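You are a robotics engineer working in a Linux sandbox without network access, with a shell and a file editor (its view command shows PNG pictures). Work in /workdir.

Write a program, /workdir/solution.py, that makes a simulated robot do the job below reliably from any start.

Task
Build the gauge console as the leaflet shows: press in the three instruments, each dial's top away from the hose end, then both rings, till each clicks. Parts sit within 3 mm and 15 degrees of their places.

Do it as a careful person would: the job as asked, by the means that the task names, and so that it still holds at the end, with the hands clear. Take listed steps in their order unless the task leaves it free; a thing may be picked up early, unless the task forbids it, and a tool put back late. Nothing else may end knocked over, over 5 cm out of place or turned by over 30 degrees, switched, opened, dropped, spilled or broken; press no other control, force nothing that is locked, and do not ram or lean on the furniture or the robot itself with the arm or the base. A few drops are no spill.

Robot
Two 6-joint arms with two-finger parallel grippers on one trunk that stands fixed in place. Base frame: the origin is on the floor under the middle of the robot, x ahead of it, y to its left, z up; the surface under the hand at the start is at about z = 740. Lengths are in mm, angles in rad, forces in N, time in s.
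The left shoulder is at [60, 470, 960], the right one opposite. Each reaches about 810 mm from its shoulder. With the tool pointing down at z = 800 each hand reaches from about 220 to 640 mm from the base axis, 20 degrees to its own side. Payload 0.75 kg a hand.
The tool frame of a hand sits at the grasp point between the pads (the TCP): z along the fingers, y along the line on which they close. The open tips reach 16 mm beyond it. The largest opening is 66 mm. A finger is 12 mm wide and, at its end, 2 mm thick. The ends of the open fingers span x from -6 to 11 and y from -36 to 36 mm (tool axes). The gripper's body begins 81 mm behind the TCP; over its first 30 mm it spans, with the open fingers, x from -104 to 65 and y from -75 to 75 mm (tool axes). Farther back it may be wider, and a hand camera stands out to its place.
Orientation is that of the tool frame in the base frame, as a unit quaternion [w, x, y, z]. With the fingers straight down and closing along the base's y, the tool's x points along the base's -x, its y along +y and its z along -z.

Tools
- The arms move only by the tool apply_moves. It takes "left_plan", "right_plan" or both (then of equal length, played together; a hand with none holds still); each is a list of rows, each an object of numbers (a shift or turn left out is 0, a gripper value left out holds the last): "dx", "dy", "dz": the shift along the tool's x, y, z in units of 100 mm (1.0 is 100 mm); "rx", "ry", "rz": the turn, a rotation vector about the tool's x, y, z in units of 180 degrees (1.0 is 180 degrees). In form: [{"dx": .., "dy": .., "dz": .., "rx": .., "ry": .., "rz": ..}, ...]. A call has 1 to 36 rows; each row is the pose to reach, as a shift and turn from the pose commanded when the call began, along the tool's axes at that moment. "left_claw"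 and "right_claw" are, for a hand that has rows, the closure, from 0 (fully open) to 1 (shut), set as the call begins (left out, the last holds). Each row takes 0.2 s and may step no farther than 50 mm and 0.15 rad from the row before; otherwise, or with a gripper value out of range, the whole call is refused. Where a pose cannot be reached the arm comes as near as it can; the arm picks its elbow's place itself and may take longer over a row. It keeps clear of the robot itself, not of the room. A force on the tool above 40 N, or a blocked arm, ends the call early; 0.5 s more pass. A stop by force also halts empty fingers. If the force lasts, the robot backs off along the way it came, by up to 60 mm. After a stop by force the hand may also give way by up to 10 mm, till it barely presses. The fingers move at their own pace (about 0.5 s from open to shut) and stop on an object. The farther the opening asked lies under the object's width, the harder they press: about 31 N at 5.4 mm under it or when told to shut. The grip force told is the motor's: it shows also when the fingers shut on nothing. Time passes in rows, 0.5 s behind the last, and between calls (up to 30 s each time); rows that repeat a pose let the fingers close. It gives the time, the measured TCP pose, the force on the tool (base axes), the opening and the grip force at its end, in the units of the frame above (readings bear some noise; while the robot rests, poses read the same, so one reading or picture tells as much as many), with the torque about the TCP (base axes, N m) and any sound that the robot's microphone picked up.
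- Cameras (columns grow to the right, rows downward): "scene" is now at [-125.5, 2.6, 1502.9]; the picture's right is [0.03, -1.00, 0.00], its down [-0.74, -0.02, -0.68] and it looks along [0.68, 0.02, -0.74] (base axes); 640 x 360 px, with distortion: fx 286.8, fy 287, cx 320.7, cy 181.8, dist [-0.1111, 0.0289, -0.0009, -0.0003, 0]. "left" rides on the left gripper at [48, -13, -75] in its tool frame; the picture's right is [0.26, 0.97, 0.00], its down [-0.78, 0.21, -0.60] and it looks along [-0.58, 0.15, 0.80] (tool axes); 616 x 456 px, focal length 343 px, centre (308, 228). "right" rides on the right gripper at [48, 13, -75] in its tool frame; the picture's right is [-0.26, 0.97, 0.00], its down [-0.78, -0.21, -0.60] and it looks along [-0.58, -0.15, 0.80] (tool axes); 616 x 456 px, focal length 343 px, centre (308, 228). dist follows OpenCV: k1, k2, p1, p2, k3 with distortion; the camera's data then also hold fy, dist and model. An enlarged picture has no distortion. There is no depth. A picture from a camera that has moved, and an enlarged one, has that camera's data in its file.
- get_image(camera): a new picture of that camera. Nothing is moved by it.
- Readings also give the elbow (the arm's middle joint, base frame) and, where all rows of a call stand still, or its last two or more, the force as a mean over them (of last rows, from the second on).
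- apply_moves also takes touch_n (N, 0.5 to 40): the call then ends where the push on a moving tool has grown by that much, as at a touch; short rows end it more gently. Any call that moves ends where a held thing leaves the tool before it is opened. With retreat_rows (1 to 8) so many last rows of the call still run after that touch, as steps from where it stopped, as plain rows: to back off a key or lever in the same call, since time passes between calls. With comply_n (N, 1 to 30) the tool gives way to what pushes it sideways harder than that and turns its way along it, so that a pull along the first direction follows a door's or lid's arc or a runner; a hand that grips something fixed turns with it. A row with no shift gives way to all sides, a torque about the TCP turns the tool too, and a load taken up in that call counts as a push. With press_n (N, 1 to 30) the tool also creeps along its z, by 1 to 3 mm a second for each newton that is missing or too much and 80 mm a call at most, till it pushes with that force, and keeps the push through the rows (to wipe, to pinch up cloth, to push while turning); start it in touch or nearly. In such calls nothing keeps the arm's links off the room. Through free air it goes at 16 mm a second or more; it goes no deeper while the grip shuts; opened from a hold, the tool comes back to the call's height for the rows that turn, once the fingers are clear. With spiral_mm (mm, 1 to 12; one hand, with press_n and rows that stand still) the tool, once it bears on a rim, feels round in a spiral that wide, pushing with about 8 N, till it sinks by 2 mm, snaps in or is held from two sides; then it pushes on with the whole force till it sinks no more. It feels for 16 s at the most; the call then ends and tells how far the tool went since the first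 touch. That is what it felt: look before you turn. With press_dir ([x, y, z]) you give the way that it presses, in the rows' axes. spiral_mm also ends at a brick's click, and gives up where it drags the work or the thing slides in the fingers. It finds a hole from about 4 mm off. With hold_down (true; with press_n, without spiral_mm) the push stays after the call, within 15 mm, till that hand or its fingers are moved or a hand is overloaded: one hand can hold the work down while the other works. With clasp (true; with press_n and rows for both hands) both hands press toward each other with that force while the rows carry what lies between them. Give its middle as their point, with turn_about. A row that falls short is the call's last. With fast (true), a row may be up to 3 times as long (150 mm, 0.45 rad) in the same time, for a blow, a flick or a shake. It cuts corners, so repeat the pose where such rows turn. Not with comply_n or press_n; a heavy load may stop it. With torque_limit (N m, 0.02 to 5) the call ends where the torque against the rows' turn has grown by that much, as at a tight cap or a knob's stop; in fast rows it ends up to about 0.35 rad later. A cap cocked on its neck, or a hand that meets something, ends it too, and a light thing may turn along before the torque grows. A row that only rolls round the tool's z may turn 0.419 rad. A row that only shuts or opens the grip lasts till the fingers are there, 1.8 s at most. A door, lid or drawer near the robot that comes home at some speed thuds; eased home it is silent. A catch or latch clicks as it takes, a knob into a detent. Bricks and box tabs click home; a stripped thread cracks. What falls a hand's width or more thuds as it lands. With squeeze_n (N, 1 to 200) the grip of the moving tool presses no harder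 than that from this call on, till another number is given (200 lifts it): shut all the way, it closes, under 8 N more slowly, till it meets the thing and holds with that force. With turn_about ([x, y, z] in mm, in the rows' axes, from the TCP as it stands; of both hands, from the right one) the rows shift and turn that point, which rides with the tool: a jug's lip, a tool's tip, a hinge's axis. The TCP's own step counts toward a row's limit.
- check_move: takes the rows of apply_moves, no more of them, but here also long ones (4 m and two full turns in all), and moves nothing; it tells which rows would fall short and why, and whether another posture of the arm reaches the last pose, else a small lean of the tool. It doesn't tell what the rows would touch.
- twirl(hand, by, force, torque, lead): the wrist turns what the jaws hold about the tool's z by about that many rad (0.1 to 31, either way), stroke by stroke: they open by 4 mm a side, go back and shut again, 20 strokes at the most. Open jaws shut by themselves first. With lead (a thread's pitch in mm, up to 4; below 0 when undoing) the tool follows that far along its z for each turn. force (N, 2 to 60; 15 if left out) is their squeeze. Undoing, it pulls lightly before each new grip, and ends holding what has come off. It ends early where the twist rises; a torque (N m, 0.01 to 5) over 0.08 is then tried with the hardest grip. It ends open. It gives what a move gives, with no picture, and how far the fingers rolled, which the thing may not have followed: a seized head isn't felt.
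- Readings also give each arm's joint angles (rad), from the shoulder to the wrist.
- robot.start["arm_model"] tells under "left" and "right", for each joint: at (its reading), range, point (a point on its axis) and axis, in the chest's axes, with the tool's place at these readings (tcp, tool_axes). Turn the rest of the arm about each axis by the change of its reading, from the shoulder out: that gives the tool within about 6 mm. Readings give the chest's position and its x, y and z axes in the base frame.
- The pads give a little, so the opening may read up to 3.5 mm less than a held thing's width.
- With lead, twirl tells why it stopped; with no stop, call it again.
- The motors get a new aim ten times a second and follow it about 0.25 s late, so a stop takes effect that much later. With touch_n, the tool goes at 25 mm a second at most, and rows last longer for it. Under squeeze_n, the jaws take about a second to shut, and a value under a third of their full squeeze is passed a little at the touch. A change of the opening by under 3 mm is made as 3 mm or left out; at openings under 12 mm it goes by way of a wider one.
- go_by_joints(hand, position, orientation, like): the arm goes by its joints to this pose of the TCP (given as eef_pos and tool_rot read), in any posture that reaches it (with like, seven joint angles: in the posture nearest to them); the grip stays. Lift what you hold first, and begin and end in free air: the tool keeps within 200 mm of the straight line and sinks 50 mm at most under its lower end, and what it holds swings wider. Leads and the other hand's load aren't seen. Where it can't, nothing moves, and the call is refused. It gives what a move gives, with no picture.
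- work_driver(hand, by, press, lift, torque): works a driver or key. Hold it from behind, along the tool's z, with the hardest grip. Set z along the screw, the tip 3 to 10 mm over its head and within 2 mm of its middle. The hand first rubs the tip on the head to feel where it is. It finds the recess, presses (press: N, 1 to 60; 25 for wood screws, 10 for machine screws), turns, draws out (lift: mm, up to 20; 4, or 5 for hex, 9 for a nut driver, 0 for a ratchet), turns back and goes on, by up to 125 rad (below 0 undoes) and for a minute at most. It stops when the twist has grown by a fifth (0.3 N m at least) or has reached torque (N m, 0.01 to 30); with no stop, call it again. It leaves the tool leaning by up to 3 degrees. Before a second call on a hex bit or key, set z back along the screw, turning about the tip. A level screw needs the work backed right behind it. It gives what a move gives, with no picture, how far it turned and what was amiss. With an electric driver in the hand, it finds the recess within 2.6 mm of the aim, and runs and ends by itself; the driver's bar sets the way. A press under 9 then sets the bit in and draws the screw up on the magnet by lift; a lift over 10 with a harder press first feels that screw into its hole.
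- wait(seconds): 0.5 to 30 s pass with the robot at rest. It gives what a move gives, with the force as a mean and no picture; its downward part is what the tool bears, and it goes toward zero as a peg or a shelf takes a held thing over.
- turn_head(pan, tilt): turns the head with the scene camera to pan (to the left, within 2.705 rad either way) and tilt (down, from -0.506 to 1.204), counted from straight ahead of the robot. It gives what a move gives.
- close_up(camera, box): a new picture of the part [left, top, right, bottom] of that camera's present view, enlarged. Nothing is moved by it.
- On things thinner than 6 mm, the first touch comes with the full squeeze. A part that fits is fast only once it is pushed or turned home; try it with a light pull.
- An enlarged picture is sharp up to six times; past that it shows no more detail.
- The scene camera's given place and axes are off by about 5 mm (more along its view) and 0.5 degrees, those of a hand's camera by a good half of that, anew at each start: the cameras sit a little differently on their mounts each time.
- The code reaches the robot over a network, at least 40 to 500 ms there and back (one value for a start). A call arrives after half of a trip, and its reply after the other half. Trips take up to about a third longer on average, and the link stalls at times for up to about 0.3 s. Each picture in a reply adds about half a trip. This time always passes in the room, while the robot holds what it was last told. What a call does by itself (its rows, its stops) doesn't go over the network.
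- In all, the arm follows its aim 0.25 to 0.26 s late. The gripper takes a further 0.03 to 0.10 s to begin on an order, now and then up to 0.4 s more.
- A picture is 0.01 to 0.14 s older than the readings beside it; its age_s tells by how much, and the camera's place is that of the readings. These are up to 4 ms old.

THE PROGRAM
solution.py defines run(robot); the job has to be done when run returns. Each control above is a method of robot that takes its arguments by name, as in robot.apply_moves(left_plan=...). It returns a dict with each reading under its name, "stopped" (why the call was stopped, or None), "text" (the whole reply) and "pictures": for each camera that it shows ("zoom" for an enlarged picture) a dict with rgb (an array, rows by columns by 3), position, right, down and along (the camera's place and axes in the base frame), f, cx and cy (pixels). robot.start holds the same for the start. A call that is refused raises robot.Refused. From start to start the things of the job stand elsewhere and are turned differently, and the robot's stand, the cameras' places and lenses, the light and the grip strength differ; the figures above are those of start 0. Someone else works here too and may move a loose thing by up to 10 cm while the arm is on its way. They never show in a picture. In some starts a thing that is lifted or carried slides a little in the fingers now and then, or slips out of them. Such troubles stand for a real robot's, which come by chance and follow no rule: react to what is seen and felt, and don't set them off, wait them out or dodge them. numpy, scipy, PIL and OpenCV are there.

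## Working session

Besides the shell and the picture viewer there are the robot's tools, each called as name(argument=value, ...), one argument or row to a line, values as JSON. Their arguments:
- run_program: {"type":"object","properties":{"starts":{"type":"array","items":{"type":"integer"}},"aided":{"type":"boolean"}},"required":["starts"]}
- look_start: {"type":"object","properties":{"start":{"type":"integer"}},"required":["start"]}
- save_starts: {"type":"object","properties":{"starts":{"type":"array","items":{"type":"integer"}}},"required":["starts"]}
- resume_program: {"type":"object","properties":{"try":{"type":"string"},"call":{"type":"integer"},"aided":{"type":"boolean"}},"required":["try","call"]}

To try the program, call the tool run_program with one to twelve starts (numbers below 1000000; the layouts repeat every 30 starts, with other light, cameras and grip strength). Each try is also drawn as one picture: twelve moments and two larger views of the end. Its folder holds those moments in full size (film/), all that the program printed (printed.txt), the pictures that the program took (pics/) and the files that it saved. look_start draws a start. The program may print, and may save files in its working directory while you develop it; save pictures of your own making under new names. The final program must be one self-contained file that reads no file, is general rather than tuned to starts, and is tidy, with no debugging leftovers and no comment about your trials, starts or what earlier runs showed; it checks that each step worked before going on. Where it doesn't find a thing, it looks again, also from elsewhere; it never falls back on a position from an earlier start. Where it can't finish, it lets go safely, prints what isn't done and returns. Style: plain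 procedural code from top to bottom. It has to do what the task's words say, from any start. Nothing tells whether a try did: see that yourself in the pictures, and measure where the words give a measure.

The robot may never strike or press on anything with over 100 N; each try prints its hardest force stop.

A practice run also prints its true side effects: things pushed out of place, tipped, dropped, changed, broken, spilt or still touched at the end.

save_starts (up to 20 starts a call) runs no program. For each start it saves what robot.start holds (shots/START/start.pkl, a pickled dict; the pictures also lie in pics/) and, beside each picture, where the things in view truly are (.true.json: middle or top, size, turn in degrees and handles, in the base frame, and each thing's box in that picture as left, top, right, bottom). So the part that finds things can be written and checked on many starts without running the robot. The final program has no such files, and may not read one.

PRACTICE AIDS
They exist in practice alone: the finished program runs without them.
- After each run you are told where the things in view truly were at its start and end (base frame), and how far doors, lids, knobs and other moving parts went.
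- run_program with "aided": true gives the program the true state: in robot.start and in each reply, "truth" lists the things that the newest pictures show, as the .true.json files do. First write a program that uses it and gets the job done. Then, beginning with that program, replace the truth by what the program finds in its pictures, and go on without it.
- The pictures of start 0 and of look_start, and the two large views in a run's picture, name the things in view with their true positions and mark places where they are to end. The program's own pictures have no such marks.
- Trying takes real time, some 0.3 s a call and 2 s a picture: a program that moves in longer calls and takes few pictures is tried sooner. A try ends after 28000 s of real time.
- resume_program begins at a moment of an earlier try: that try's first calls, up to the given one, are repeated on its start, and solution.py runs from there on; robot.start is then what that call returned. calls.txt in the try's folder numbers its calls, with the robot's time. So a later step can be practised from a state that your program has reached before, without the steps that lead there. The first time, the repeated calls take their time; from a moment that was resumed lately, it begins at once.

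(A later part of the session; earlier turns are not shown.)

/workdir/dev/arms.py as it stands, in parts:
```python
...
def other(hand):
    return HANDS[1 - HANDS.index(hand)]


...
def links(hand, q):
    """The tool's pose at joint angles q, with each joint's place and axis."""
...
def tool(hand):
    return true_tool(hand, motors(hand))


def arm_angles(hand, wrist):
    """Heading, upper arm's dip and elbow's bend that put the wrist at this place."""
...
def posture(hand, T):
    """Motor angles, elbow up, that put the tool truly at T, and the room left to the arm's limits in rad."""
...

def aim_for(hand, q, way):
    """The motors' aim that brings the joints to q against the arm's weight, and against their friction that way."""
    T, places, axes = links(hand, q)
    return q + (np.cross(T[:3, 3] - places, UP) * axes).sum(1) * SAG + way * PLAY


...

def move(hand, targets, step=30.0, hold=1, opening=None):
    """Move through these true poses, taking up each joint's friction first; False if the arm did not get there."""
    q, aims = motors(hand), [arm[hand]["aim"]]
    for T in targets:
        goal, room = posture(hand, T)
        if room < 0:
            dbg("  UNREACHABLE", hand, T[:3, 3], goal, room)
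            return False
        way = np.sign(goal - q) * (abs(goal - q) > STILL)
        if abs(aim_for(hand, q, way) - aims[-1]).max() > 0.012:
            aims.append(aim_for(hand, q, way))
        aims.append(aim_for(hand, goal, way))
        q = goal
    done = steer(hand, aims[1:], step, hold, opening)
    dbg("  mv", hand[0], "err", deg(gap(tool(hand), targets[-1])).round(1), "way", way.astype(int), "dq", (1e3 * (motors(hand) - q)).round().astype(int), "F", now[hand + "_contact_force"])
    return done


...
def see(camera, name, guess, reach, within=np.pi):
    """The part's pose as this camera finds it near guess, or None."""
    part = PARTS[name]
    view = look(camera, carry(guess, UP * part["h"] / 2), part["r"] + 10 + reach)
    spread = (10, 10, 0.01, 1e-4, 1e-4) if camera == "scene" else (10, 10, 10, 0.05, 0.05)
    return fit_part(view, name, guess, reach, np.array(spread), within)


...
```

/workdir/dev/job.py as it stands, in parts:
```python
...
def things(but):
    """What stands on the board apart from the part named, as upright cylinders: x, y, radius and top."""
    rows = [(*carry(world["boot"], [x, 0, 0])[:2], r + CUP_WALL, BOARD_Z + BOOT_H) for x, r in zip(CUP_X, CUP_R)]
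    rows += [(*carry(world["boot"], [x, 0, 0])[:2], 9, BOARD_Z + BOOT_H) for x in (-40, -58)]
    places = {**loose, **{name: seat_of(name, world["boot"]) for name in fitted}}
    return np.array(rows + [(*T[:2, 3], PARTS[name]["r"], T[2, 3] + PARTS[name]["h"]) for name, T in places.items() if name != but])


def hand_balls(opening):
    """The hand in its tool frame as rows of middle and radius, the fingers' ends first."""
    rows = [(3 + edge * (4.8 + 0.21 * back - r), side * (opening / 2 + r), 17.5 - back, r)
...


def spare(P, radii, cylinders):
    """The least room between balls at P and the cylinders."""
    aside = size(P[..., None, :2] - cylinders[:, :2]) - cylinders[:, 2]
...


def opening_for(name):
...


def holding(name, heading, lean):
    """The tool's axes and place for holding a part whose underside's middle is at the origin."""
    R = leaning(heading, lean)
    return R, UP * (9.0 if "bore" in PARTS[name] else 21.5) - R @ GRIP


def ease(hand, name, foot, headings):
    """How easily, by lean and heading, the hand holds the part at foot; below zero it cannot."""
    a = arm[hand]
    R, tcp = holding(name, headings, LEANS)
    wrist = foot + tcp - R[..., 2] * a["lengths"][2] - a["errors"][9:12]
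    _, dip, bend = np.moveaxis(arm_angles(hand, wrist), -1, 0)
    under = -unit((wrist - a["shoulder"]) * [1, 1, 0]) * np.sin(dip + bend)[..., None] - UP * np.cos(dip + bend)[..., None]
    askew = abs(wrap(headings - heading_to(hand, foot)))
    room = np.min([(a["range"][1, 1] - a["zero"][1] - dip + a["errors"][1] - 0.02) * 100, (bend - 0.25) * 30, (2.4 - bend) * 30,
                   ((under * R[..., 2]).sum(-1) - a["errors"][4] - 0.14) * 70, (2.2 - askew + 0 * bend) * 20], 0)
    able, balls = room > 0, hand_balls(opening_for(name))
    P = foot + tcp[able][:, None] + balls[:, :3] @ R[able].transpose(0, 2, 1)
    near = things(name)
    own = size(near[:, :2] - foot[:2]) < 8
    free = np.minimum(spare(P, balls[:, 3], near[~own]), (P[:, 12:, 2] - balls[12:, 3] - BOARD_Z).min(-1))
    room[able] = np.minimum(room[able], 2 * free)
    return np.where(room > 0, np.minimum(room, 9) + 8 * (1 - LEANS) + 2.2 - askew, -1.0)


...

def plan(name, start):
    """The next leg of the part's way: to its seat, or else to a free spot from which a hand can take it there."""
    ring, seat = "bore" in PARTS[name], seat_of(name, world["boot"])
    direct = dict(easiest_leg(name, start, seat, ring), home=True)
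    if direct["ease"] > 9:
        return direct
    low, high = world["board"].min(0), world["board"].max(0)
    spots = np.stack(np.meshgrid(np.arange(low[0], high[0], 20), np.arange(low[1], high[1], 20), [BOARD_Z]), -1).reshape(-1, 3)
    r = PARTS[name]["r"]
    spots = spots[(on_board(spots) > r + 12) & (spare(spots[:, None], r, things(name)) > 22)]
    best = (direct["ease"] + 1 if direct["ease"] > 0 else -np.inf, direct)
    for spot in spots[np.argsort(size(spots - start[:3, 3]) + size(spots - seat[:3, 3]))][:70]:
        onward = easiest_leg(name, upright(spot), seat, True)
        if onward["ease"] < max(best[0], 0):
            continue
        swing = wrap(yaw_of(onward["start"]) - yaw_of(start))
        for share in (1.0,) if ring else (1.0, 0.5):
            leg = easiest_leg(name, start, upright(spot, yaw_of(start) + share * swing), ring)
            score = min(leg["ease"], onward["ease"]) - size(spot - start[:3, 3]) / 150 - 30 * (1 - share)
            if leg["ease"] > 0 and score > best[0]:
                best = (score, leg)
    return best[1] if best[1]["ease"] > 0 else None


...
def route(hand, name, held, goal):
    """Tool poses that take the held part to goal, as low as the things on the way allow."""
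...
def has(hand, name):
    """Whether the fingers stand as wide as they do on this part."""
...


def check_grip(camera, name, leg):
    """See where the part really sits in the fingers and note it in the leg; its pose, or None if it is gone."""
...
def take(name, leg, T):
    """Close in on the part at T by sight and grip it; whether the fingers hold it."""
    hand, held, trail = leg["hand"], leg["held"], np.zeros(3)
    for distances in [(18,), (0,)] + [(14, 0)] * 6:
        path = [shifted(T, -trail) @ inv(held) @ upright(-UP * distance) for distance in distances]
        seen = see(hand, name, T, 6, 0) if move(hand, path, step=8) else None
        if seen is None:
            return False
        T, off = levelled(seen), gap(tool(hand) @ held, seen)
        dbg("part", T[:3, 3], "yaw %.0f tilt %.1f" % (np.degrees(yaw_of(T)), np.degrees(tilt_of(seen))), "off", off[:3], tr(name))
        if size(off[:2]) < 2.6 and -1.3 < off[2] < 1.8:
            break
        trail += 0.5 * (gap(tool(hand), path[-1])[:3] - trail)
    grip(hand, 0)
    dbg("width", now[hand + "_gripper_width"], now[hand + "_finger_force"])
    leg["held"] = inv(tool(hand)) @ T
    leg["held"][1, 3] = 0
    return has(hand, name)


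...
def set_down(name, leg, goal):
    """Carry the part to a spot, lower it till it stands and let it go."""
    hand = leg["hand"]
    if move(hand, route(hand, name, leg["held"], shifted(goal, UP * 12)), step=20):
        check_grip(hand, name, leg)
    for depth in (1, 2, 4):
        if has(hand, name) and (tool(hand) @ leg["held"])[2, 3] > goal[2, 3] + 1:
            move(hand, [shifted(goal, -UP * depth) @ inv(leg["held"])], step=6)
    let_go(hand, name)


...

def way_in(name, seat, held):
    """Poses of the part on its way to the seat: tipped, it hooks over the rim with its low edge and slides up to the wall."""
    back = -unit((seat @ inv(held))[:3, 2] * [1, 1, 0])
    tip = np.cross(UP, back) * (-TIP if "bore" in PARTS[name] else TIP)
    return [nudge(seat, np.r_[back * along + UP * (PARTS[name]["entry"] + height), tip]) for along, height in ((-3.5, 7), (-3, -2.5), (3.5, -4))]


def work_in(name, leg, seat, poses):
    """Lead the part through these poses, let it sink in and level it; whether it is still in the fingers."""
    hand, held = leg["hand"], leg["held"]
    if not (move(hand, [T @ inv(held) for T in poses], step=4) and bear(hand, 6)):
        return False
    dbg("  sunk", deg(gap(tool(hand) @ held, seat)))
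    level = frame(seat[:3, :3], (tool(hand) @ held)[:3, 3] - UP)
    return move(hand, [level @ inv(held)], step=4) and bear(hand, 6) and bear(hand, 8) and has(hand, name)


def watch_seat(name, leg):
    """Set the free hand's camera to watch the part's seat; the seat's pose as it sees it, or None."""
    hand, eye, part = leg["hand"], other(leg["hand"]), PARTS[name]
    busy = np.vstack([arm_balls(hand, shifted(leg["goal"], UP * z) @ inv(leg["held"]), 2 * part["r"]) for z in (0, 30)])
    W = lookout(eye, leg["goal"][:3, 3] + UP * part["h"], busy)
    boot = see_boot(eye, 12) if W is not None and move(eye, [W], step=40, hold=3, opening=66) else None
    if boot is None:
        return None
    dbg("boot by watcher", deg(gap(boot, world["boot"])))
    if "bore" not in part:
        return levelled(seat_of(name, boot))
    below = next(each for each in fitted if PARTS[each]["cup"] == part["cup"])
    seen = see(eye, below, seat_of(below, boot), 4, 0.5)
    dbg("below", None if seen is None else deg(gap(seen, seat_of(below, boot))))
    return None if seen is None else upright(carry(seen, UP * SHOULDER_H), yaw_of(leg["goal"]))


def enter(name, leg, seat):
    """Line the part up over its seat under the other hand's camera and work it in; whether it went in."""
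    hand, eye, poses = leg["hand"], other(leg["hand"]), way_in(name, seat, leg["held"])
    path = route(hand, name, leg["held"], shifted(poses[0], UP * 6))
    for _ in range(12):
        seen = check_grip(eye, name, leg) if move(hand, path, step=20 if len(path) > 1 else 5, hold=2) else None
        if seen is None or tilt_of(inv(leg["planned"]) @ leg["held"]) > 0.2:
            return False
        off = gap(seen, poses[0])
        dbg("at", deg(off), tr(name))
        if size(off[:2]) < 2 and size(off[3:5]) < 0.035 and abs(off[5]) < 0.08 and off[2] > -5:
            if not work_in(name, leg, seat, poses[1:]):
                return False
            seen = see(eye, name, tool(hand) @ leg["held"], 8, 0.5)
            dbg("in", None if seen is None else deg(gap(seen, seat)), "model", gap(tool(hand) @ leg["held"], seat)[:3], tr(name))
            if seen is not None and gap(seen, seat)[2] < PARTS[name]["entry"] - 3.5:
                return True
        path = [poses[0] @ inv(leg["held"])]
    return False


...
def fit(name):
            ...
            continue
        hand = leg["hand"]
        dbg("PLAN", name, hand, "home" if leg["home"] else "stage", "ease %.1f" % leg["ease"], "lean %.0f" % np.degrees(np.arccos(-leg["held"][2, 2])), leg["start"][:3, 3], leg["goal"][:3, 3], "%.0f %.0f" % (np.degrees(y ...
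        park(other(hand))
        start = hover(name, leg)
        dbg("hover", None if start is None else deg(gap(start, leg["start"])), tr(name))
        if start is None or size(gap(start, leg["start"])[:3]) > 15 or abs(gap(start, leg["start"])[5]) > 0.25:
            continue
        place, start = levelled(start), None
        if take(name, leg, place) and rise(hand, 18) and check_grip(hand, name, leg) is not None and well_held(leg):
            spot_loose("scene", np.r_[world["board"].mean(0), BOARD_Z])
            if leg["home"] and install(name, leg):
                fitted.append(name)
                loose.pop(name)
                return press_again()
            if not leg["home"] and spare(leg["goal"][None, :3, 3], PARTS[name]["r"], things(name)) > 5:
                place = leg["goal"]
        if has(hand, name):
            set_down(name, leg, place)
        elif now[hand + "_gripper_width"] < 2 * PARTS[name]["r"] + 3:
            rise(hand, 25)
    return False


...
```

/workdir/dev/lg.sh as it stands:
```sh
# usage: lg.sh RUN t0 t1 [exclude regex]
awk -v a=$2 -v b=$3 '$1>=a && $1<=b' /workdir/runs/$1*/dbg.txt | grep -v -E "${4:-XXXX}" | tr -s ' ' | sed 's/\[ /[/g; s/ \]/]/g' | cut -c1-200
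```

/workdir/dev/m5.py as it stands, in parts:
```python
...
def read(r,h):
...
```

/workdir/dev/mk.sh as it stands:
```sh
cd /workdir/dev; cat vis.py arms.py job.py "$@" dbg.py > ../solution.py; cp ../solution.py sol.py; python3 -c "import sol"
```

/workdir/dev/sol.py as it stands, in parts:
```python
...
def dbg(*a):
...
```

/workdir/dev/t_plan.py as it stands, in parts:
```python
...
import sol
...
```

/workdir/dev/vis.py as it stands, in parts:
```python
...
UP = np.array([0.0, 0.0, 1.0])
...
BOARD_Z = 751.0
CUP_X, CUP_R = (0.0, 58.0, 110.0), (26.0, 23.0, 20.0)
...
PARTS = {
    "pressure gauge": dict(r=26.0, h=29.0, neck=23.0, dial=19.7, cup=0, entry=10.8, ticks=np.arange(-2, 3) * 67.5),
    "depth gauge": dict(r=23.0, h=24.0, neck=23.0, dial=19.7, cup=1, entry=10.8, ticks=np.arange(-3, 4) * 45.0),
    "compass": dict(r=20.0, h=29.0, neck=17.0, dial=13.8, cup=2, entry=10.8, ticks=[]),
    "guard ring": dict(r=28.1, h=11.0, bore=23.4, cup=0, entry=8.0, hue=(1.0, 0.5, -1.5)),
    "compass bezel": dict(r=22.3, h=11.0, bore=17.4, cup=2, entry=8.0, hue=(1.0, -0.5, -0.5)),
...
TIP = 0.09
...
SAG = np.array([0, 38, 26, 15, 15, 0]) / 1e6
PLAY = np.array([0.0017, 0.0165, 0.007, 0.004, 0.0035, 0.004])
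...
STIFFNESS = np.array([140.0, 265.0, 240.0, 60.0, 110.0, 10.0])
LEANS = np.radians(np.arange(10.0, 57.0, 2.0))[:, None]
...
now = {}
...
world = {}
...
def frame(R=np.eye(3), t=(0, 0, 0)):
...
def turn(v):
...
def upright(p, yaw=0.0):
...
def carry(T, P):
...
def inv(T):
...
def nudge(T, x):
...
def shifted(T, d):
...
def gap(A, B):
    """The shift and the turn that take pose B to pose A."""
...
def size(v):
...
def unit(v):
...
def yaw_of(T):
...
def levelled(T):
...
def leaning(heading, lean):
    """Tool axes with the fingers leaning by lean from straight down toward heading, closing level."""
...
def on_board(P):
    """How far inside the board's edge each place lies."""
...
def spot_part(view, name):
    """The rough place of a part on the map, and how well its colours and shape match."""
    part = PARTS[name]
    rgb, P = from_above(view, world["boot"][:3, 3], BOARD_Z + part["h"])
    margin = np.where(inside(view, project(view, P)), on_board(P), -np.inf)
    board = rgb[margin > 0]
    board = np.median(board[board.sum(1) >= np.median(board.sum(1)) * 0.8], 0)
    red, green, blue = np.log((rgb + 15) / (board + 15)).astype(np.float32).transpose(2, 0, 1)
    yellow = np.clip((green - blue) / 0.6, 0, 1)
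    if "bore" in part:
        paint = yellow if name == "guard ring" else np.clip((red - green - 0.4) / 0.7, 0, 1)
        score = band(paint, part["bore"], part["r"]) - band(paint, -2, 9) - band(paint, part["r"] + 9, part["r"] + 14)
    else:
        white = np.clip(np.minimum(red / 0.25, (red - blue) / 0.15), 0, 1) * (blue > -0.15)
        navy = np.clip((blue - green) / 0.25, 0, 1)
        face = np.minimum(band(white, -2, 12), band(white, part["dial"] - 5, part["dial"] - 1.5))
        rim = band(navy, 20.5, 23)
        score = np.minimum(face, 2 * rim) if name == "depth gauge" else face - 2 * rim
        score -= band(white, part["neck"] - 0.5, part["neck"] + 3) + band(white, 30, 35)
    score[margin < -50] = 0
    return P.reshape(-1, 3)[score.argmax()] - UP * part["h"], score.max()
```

```bash
cd /workdir/dev; sh lg.sh 018_start9 101 124 "spots|watch -|boot by"; echo; sh lg.sh 018_start10 124 174 "spots|watch -|boot by| mv "; echo;  sh lg.sh 018_start3 109 207 "watch -|boot by| mv "
```

```text
 101.1 PLAN depth gauge right home ease 10.8 lean 44 [505.17 -97.52 751.] [577.51 22.32 757.3] -65 -0
 106.2 mv r err [-1.8 0.3 -1.8 0.1 0.2 0.1] way [0 1 1 0 -1 1] dq [2 -4 12 3 -7 5] F [1.2, 1.3, 1.9]
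 106.2 hover [0.54 0. -0.29 -0.11 -0.43 0.25] T[510 -100 763] -155 0
 108.8 mv r err [-0.7 0.1 -1.6 0.1 0.2 -0.2] way [-1 1 1 -1 -1 1] dq [0 4 -3 4 2 1] F [0.2, 1.7, 1.8]
 108.8 part [505.86 -97.86 750.39] yaw -65 tilt 0.5 off [-10.44 8.59 11.63] T[510 -100 763] -155 0
 110.5 mv r err [-0.9 -0. -1.7 0.1 0.2 0.1] way [-1 1 1 -1 -1 0] dq [0 -1 6 3 -5 1] F [0.5, 1.8, 0.5]
 110.5 part [505.68 -97.86 750.29] yaw -65 tilt 0.3 off [-0.49 -0.01 -0.81] T[510 -100 763] -155 0
 112.3 width 44.50 33.10
 113.7 mv r err [-0.7 0.5 -3.6 -0.1 0.5 -0.1] way [0 -1 1 0 1 -1] dq [0 11 -13 7 5 -6] F [4.7, 5.3, -4.1]
 113.7 grip by right [0.15 0.31 -0.13 -0.31 -0.41 0.24] from planned [0.07 0.4 2.73 0.69 -0.27 -0.01]
 115.8 mv r err [-0.9 2.5 -0.3 0.3 0.1 0.4] way [0 1 0 0 -1 0] dq [3 1 -2 2 -4 -2] F [0.7, 0.5, 0.7]
 115.8 grip by right [0. 0.01 0. 0.04 -0. -0.] from planned [0.06 0.4 2.73 0.7 -0.24 -0.01]
 117.2 mv r err [-0.7 1.6 0.2 -0. -0.1 -0.] way [-1 1 -1 -1 -1 1] dq [3 4 -9 1 5 -1] F [-3.3, -3.5, 4.5]
 121.4 mv r err [-0.1 0.2 1.6 0. 0.1 0.1] way [0 -1 0 0 1 -1] dq [0 -3 -1 2 2 -5] F [4.7, 6.5, -1.9]
 123.6 PLAN depth gauge right home ease 10.5 lean 44 [504.86 -95.68 751.] [577.51 22.32 757.3] -65 -0

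 124.4 PLAN depth gauge right home ease 10.6 lean 42 [503.98 -101.1 751.] [575.19 18.17 757.3] -65 0
 129.5 hover [-1.13 -0.93 1.28 0.09 -0.08 -0.05] T[510 -100 763] -155 0
 131.7 part [502.81 -102.17 752.17] yaw -65 tilt 0.1 off [-10.79 7.81 11.41] T[510 -100 763] -155 0
 133.3 part [503.04 -102.58 751.83] yaw -65 tilt 0.1 off [-1.1 0.12 -1.05] T[510 -100 763] -155 0
 135.2 width 44.50 32.90
 136.4 grip by right [0.01 -0.04 -0.21 -0.21 -0.04 0.46] from planned [1.1 0.6 2.72 0.23 0.16 -0.02]
 138.5 grip by right [0.02 -0.02 -0.01 0.03 -0.01 0.02] from planned [1.13 0.62 2.71 0.25 0.18 0.]
 147.0 PLAN depth gauge right home ease 10.6 lean 42 [503.61 -100.72 751.] [575.19 18.17 757.3] -65 0
 152.0 hover [-0.99 -0.94 1.25 0.03 -0.03 0.15] T[510 -99 763] -155 0
 154.2 part [502.65 -101.68 751.96] yaw -65 tilt 0.1 off [-11.21 7.32 10.74] T[510 -99 763] -155 0
 156.1 part [502.55 -101.7 752.03] yaw -65 tilt 0.2 off [-0.59 0.69 -0.08] T[510 -99 763] -155 0
 158.0 width 44.50 33.00
 159.2 grip by right [0.73 -0.58 0.09 0.1 -0.2 0.33] from planned [0.42 0.16 -0.27 0.13 -0.03 0.1]
 167.9 ! apply_moves stopped in row 12 (right hand): the held thing left the tool; the commanded pose is now the measured one [] {'stopped in row 12 (right hand)': 'the held thing left the tool; the c
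 173.7 PLAN depth gauge left home ease 13.5 lean 38 [519.48 -52.48 751.] [575.19 18.17 757.3] -41 0

 110.7 spots scene [('depth gau', [503, -95], 0.79), ('compass', [553, -172], 0.73), ('guard rin', [583, 224], 0.94), ('compass b', [598, -92], 0.93)]
 110.7 PLAN depth gauge right stage ease 17.3 lean 10 [501.95 -96.84 751.] [499.21 -54.54 751.] -66 -12
 118.4 hover [0.36 -2.11 1.27 -0.14 -0.73 0.38] T[510 -100 763] -155 0
 120.5 part [502. -98.78 752.01] yaw -65 tilt 0.6 off [-2.07 -0.9 17.63] T[510 -100 763] -155 0
 122.4 part [502.02 -99.34 751.8] yaw -66 tilt 0.4 off [-0.01 1.04 -0.65] T[510 -100 763] -155 0
 124.4 width 44.50 32.90
 125.8 grip by right [0.32 -0.26 -0.16 -0. -0.67 0.1] from planned [0.5 0.85 2.5 0.76 -0.28 -0.05]
 128.3 grip by right [-0.32 -0.02 0.22 -0.08 0.29 0.04] from planned [0.38 0.55 2.71 0.46 -0.23 -0.01]
 136.5 spots scene [('depth gau', [503, -95], 0.78), ('compass', [553, -172], 0.74), ('guard rin', [583, 224], 0.94), ('compass b', [598, -92], 0.93)]
 136.5 PLAN depth gauge right stage ease 17.3 lean 10 [501.52 -96.12 751.] [499.21 -54.54 751.] -65 -12
 144.5 hover [0.12 -2.21 0.35 -0.25 -0.75 0.12] T[510 -99 763] -155 0
 146.9 part [501.04 -98.22 751.58] yaw -65 tilt 0.4 off [-2.04 0.73 18.63] T[510 -99 763] -155 0
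 148.8 part [501.26 -98.3 751.65] yaw -65 tilt 0.4 off [-1.45 -1.51 -2.59] T[510 -99 763] -155 0
 152.0 part [501.31 -98.06 751.96] yaw -65 tilt 0.4 off [0.44 0.14 -0.23] T[510 -99 763] -155 0
 154.1 width 44.50 33.20
 155.5 grip by right [1.25 -0.14 -0.33 -0.27 -0.64 0.01] from planned [0.34 -0.42 0.04 0.52 -0.56 0.22]
 155.5 spots scene [('depth gau', [514, -97], 0.13), ('compass', [554, -173], 0.55), ('guard rin', [583, 224], 0.94), ('compass b', [542, 22], 0.03)]
 160.1 grip by right [0.05 0.01 -0.05 -0.02 -0.09 -0.34] from planned [0.39 -0.39 -0.01 0.52 -0.65 -0.13]
 168.0 spots scene [('depth gau', [502, -52], 0.79), ('compass', [553, -172], 0.74), ('guard rin', [583, 224], 0.93), ('compass b', [598, -92], 0.93)]
 168.0 PLAN depth gauge left home ease 13.6 lean 32 [500.15 -53.29 751.] [575.23 21.15 757.3] -12 -0
 173.4 hover None T[482 -124 763] -99 0
 175.9 spots scene [('depth gau', [470, -134], 0.79), ('compass', [553, -172], 0.73), ('guard rin', [583, 224], 0.93), ('compass b', [598, -92], 0.93)]
 175.9 PLAN depth gauge right stage ease 17.7 lean 10 [468.6 -134.31 751.] [459.21 -74.54 751.] -11 -18
 183.9 hover [-0.13 -2.91 0.74 0.04 -0.38 0.08] T[477 -138 763] -100 0
 185.9 part [468.5 -137.29 751.39] yaw -11 tilt 0.4 off [-2.71 -3.2 16.8] T[477 -138 763] -100 0
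 187.9 part [468.56 -137.12 752.04] yaw -10 tilt 0.2 off [-1.05 -0.71 -1.64] T[477 -138 763] -100 0
 190.9 part [468.68 -137.1 752.17] yaw -11 tilt 0.3 off [-0.02 0.22 -0.55] T[477 -138 763] -100 0
 192.9 width 44.60 32.90
 194.4 grip by right [0.87 0.31 -0.43 0.15 -0.56 0.24] from planned [0.23 -0.34 0.25 0.16 -0.59 -0.25]
 194.4 spots scene [('depth gau', [601, -91], 0.02), ('compass', [529, 28], 0.41), ('guard rin', [583, 224], 0.93), ('compass b', [598, -92], 0.92)]
 198.0 grip by right [-0.27 -0.03 0.18 0.08 0.32 0.22] from planned [-0.01 -0.45 0.43 0.13 -0.27 -0.02]
 206.8 spots scene [('depth gau', [460, -71], 0.79), ('compass', [553, -172], 0.74), ('guard rin', [583, 224], 0.94), ('compass b', [598, -92], 0.93)]
 206.8 PLAN depth gauge left home ease 14.6 lean 32 [459.19 -73.06 751.] [575.23 21.15 757.3] -18 -0
```

```bash
cd /workdir; ls runs/018_start9 runs/018_start9/pics | head -30; ls runs/018_start9/film; cat shots/1/pics/*scene*.true.json | python3 -c "
import json,sys
d=json.load(sys.stdin)
for t in (d if isinstance(d,list) else d.get('things',d)): print({k:v for k,v in t.items() if k!='box'})"; ls pics | head -20
```

```text
runs/018_start9:
calls.txt
dbg.txt
film
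film.png
log.pkl
pics
printed.txt
solution.py

runs/018_start9/pics:
000_left.json
000_left.png
000_right.json
000_right.png
000_scene.json
000_scene.png
005_scene.json
005_scene.png
006_zoom.json
006_zoom.png
007_zoom.json
007_zoom.png
008_zoom.json
008_zoom.png
010_left.json
010_left.png
013_zoom.json
013_zoom.png
016_zoom.json
00_0s.png
01_16s.png
02_35s.png
03_60s.png
04_85s.png
05_109s.png
06_132s.png
07_167s.png
08_212s.png
09_267s.png
10_315s.png
11_386s.png
{'name': 'pressure gauge capsule', 'centre': [530.0, 145.0, 765.0], 'size': [52.0, 52.0, 29.0], 'yaw': -40.0, 'tilt': 0, 'foot_top_z': [751.0, 780.0]}
{'name': 'depth gauge capsule', 'centre': [510.0, -100.0, 763.0], 'size': [46.0, 46.0, 24.0], 'yaw': -155.0, 'tilt': 0, 'foot_top_z': [751.0, 775.0]}
{'name': 'compass capsule', 'centre': [565.0, -175.0, 765.0], 'size': [40.0, 40.0, 29.0], 'yaw': -60.0, 'tilt': 0, 'foot_top_z': [751.0, 780.0]}
{'name': 'gauge guard ring', 'centre': [590.0, 225.0, 756.0], 'size': [56.0, 56.0, 11.0], 'yaw': 90.0, 'tilt': 0, 'foot_top_z': [751.0, 762.0]}
{'name': 'compass bezel', 'centre': [610.0, -95.0, 756.0], 'size': [45.0, 45.0, 11.0], 'yaw': 90.0, 'tilt': 0, 'foot_top_z': [751.0, 762.0]}
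{'name': 'console boot', 'centre': [560.0, 20.0, 760.0], 'size': [63.0, 200.0, 18.0], 'yaw': -90.0, 'tilt': 0, 'foot_top_z': [751.0, 769.0]}
{'name': 'console job board', 'centre': [565.0, 20.0, 750.0], 'size': [560.0, 280.0, 21.0], 'yaw': -90.0, 'tilt': 0, 'foot_top_z': [740.0, 761.0]}
```

View /workdir/runs/018_start9/film.png

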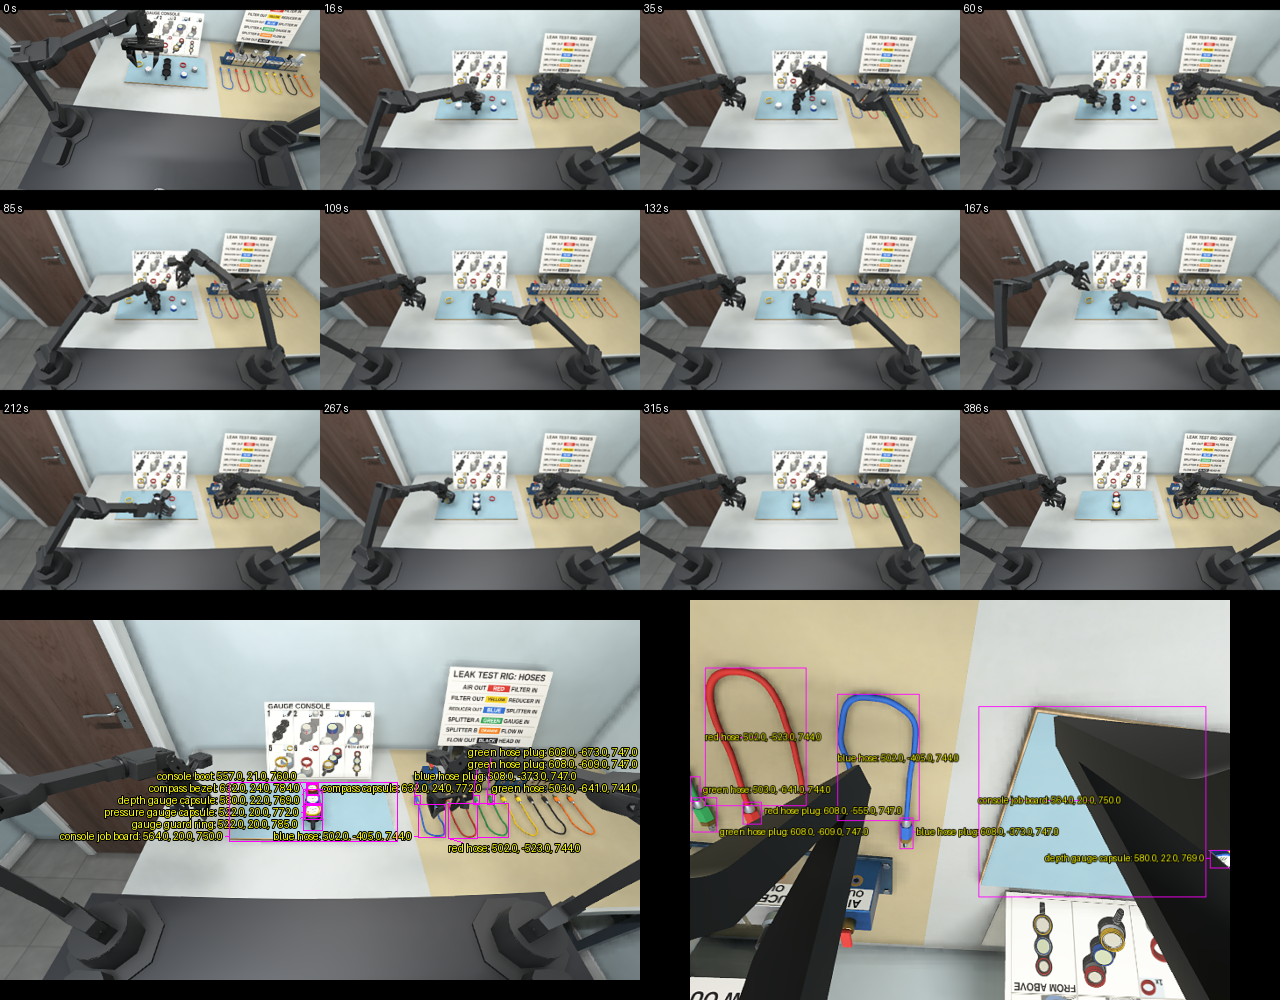

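```bash
cd /workdir; ls shots/1/pics; ls pics; ls /tmp/*.png 2>/dev/null; python3 -c "
from PIL import Image
im=Image.open('runs/018_start9/film.png'); print(im.size)"
```

```text
000_left.json
000_left.png
000_left.true.json
000_right.json
000_right.png
000_right.true.json
000_scene.json
000_scene.png
000_scene.true.json
/tmp/a.png
/tmp/b.png
/tmp/sc0.png
/tmp/sc1.png
/tmp/sc2.png
(1280, 1000)
```

```bash
cd /workdir; ls runs | head -14; for d in runs/001* runs/002*; do echo $d; grep -n "close_up" $d/calls.txt | head -8; done
```

```text
002_start1
004_start26
005_start0
006_start1
007_start1
008_start1
009_start10
009_start11
009_start2
009_start3
009_start4
009_start5
009_start6
009_start7
runs/001*
runs/002_start1grep: runs/001*/calls.txt: No such file or directory
grep: runs/002_start1/calls.txt: No such file or directory
```

```bash
cd /workdir; ls runs/002_start1 runs/002_start1/* runs/004_start26 runs/004_start26/pics| head -60; cat runs/004_start26/calls.txt | cut -c1-120 | head -20
```

```text
runs/002_start1:
pics

runs/002_start1/pics:
000_left.json
000_left.png
000_right.json
000_right.png
000_scene.json
000_scene.png

runs/004_start26:
calls.txt
film
film.png
pics
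printed.txt
solution.py

runs/004_start26/pics:
000_left.json
000_left.png
000_right.json
000_right.png
000_scene.json
000_scene.png
002_scene.json
002_scene.png
003_zoom.json
003_zoom.png
004_zoom.json
004_zoom.png
005_zoom.json
005_zoom.png
1 1.2 s turn_head
2 1.4 s get_image
3 1.8 s close_up
4 2.1 s close_up
5 2.4 s close_up
```

```bash
cd /workdir; python3 -c "
from PIL import Image
ims=[Image.open('runs/004_start26/pics/%03d_zoom.png'%k) for k in (3,4,5)]
print([i.size for i in ims])
W=max(i.size[0] for i in ims); o=Image.new('RGB',(W,sum(i.size[1] for i in ims))); y=0
for i in ims: o.paste(i,(0,y)); y+=i.size[1]
o.save('/tmp/a.png')"
```

```text
[(640, 358), (640, 358), (640, 358)]
```

View /tmp/a.png

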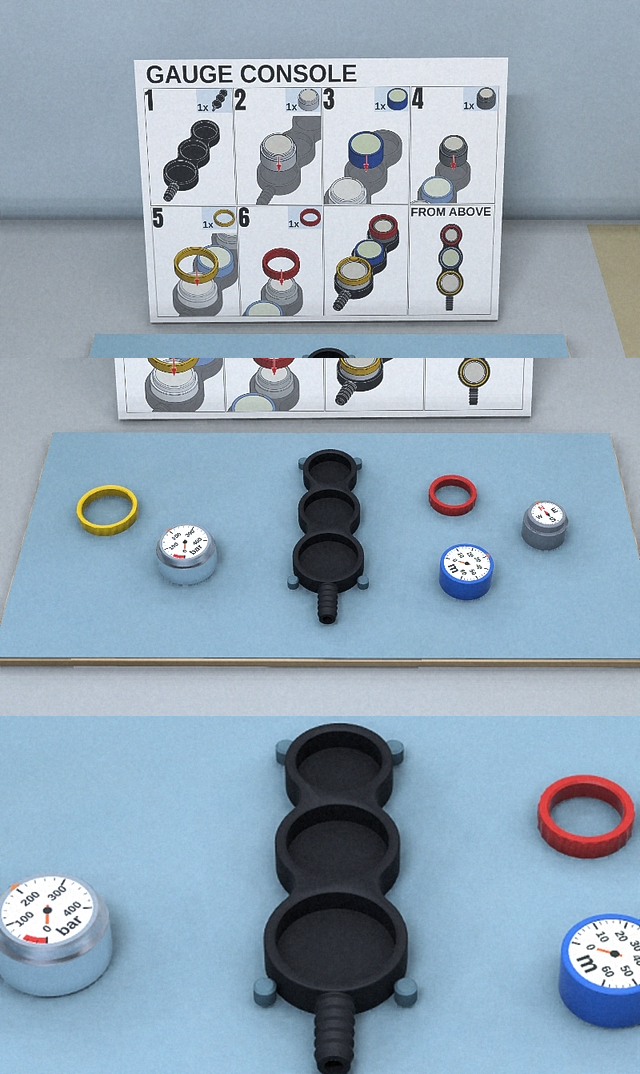

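```bash
cd /workdir/dev; cp job.py job_v2.py; cp arms.py arms_v2.py; python3 - <<'EOF'
import re
def sub(f, a, b):
    s=open(f).read(); assert s.count(a)==1, (f, a, s.count(a)); open(f,'w').write(s.replace(a,b))
# arms: load
sub('arms.py','''def aim_for(hand, q, way):
    """The motors' aim that brings the joints to q against the arm's weight, and against their friction that way."""
    T, places, axes = links(hand, q)
    return q + (np.cross(T[:3, 3] - places, UP) * axes).sum(1) * SAG + way * PLAY
''','''def aim_for(hand, q, way, load=0.0):
    """The motors' aim that brings the joints to q against their friction that way, the hand bearing down with load N."""
    T, places, axes = links(hand, q)
    return q + (np.cross(T[:3, 3] - places, UP) * axes).sum(1) * (SAG - load / 1000 / STIFFNESS) + way * PLAY
''')
sub('arms.py','def move(hand, targets, step=30.0, hold=1, opening=None):','def move(hand, targets, step=30.0, hold=1, opening=None, load=0.0):')
sub('arms.py','''        if abs(aim_for(hand, q, way) - aims[-1]).max() > 0.012:
            aims.append(aim_for(hand, q, way))
        aims.append(aim_for(hand, goal, way))
''','''        if abs(aim_for(hand, q, way, load) - aims[-1]).max() > 0.012:
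            aims.append(aim_for(hand, q, way, load))
        aims.append(aim_for(hand, goal, way, load))
''')
# planner: reach when tipped
sub('job.py','''    _, dip, bend = np.moveaxis(arm_angles(hand, wrist), -1, 0)
''','''    _, dip, bend = np.moveaxis(arm_angles(hand, wrist), -1, 0)
    tipped = arm_angles(hand, wrist + (R - leaning(headings, LEANS + tip_of(name)))[..., 2] * (a["lengths"][2] + 12))[..., 2]
''')
sub('job.py','(bend - 0.25) * 30, (2.4 - bend) * 30,','(np.minimum(bend, tipped) - 0.25) * 30, (2.4 - bend) * 30,')
sub('job.py','''def holding(name, heading, lean):''','''def tip_of(name):
    """How much farther the hand leans to tip the part: an instrument goes in near edge first, a ring far edge first."""
    return -TIP if "bore" in PARTS[name] else TIP


def holding(name, heading, lean):''')
sub('job.py','''    low, high = world["board"].min(0), world["board"].max(0)
    spots = np.stack(np.meshgrid(np.arange(low[0], high[0], 20), np.arange(low[1], high[1], 20), [BOARD_Z]), -1).reshape(-1, 3)
    r = PARTS[name]["r"]
    spots = spots[(on_board(spots) > r + 12) & (spare(spots[:, None], r, things(name)) > 22)]
    best = (direct["ease"] + 1 if direct["ease"] > 0 else -np.inf, direct)
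''','''    spots = free_spots(name)
    best = (direct["ease"] + 1 if direct["ease"] > 0 else -np.inf, direct)
''')
sub('job.py','''def plan(name, start):''','''def free_spots(name):
    """Places on the board where the part would stand well clear of everything else."""
    low, high, r = world["board"].min(0), world["board"].max(0), PARTS[name]["r"]
    spots = np.stack(np.meshgrid(np.arange(low[0], high[0], 20), np.arange(low[1], high[1], 20), [BOARD_Z]), -1).reshape(-1, 3)
    return spots[(on_board(spots) > r + 12) & (spare(spots[:, None], r, things(name)) > 22)]


def resting_place(name, leg):
    """The nearest free spot on which the hand can stand the part that it holds, else the place it came from."""
    hand, balls, spots = leg["hand"], hand_balls(opening_for(name)), free_spots(name)
    here = tool(hand) @ leg["held"]
    for spot in spots[np.argsort(size(spots - here[:3, 3]))]:
        T = upright(spot, yaw_of(here)) @ inv(leg["held"])
        if spare(carry(T, balls[:, :3]), balls[:, 3], things(name)) > 5 and posture(hand, T)[1] > 0.1:
            return upright(spot, yaw_of(here))
    return leg["start"]


def plan(name, start):''')
# take
sub('job.py','''        path = [shifted(T, -trail) @ inv(held) @ upright(-UP * distance) for distance in distances]
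        seen = see(hand, name, T, 6, 0) if move(hand, path, step=8) else None''','''        path = [shifted(T, 0.6 * UP - trail) @ inv(held) @ upright(-UP * distance) for distance in distances]
        seen = see(hand, name, T, 6, 0) if move(hand, path, step=8, hold=4) else None''')
sub('job.py','-1.3 < off[2] < 1.8','-0.8 < off[2] < 2.2')
sub('job.py','''    if move(hand, route(hand, name, leg["held"], shifted(goal, UP * 12)), step=20):
        check_grip(hand, name, leg)
    for depth in (1, 2, 4):
        if has(hand, name) and (tool(hand) @ leg["held"])[2, 3] > goal[2, 3] + 1:
            move(hand, [shifted(goal, -UP * depth) @ inv(leg["held"])], step=6)
''','''    if move(hand, route(hand, name, leg["held"], shifted(goal, UP * 12)), step=20):
        check_grip(hand, name, leg)
    if has(hand, name):
        move(hand, [goal @ inv(leg["held"])], step=6, hold=2, load=1.5)
''')
s=open('job.py').read()
a=s.index('def way_in('); b=s.index('def watch_seat(')
s=s[:a]+'''def way_in(name, seat, held):
    """The level way toward the robot, and the tipped part's pose over the seat before it slides that way."""
    back = -unit((seat @ inv(held))[:3, 2] * [1, 1, 0])
    return back, nudge(seat, np.r_[-3.5 * back + UP * (PARTS[name]["entry"] + 7), np.cross(UP, back) * tip_of(name)])


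def work_in(name, leg, seat):
    """Rest the tipped part on the rim, slide it till its low edge meets the wall and it drops, then level and sink it."""
    hand, held = leg["hand"], leg["held"]
    back, over = way_in(name, seat, held)
    heights = [over[2, 3] - 6]
    for along in np.arange(0, 13, 2):
        if not move(hand, [shifted(over, back * along + UP * (heights[-1] - 0.5 - over[2, 3])) @ inv(held)], step=4, hold=2, load=3):
            return False
        heights.append((tool(hand) @ held)[2, 3])
        dbg("  slide", along, "%.1f" % (gap(tool(hand) @ held, seat)[:3] @ back), "h %.1f" % (heights[-1] - seat[2, 3]), "F %.1f %.1f" % (-back @ now[hand + "_contact_force"], now[hand + "_contact_force"][2]))
        if heights[-1] < max(heights[1] - 3.5, seat[2, 3] + 3) or -back @ now[hand + "_contact_force"] > 11:
            break
    for share in (1, 0.5, 0, 0):
        T = frame(turn(np.cross(UP, back) * tip_of(name) * share) @ seat[:3, :3], (tool(hand) @ held)[:3, 3] - 2 * UP)
        if not move(hand, [T @ inv(held)], step=4, hold=2, load=4):
            return False
        dbg("  sink", share, "%.1f" % (gap(tool(hand) @ held, seat)[:3] @ back), "h %.1f" % (gap(tool(hand) @ held, seat)[2]), "F %.1f %.1f" % (-back @ now[hand + "_contact_force"], now[hand + "_contact_force"][2]))
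    return has(hand, name)


'''+s[b:]
open('job.py','w').write(s)
sub('job.py','''    hand, eye, poses = leg["hand"], other(leg["hand"]), way_in(name, seat, leg["held"])
    path = route(hand, name, leg["held"], shifted(poses[0], UP * 6))''','''    hand, eye, over = leg["hand"], other(leg["hand"]), way_in(name, seat, leg["held"])[1]
    path = route(hand, name, leg["held"], shifted(over, UP * 6))''')
sub('job.py','off = gap(seen, poses[0])','off = gap(seen, over)')
sub('job.py','work_in(name, leg, seat, poses[1:])','work_in(name, leg, seat)')
sub('job.py','< PARTS[name]["entry"] - 3.5:','< PARTS[name]["entry"] / 2 + 0.5:')
sub('job.py','path = [poses[0] @ inv(leg["held"])]','path = [over @ inv(leg["held"])]')
sub('job.py','''        place, start = levelled(start), None
        if take(name, leg, place) and''','''        leg["start"], start, place = levelled(start), None, None
        if take(name, leg, leg["start"]) and''')
sub('job.py','set_down(name, leg, place)','set_down(name, leg, resting_place(name, leg) if place is None else place)')
sub('vis.py','''    score[margin < -50] = 0
''','''        for done in fitted:
            score[size(P - carry(world["boot"], [CUP_X[PARTS[done]["cup"]], 0, part["h"]])) < 22] = 0
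    score[margin < -50] = 0
''')
EOF
sh mk.sh && python3 t_plan.py
```

```text
pressure gauge left True ease 16.0 lean 20 [525.  20.] 0 [ 0.66  0.78  1.34 -0.24  0.72  0.65] [ 0.74  1.06  0.77  0.13  0.98 -0.36] 0.0s
       0.0 watch -5.8 free 9.1 room 59 d 320 swing 0.79 lean 0.35 [ 513.08 -109.8   981.82]
depth gauge right True ease 10.6 lean 42 [583.  20.] 0 [ 0.93  1.05  0.96 -0.79  1.23  1.85] [ 0.81  1.14  0.75 -0.36  0.57  0.52] 0.0s
       0.0 watch -14.2 free 4.2 room 133 d 320 swing -0.79 lean 0.65 [554.9  199.78 928.14]
compass right False ease 17.3 lean 10 [ 505. -100.] -12 [ 0.5   0.93  1.03  0.09  1.03 -0.48] [ 0.72  0.91  1.07 -0.1   1.02  0.56] 2.3s
compass left True ease 10.6 lean 50 [635.  20.] 0 [ 0.96  1.11  0.9  -0.58  0.32  0.7 ] [ 0.7   1.13  0.85 -0.43  0.33  0.53] 0.0s
       0.0 watch -10.7 free 7.8 room 105 d 320 swing 0.79 lean 0.65 [ 605.29 -159.65  934.84]
guard ring left True ease 15.8 lean 24 [525.  20.] 0 [ 0.44  0.8   1.39 -0.01  0.54  0.03] [ 0.77  0.97  0.94 -0.02  0.82  0.05] 0.0s
       0.0 watch -8.5 free 14.7 room 118 d 320 swing 1.05 lean 0.65 [ 561.84 -158.32  937.84]
compass bezel right False ease 15.0 lean 30 [485. -80.] 12 [ 0.59  1.03  0.95  0.03  0.64 -0.06] [ 0.74  0.74  1.54 -0.02  0.34  0.03] 1.9s
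compass bezel left True ease 11.7 lean 50 [635.  20.] 0 [ 1.05  1.11  0.95 -1.02  0.56  1.39] [ 0.67  1.1   0.87 -0.12  0.3   0.14] 0.0s
       0.0 watch -12.0 free 6.4 room 105 d 320 swing 0.79 lean 0.65 [ 605.29 -159.65  937.84]
```

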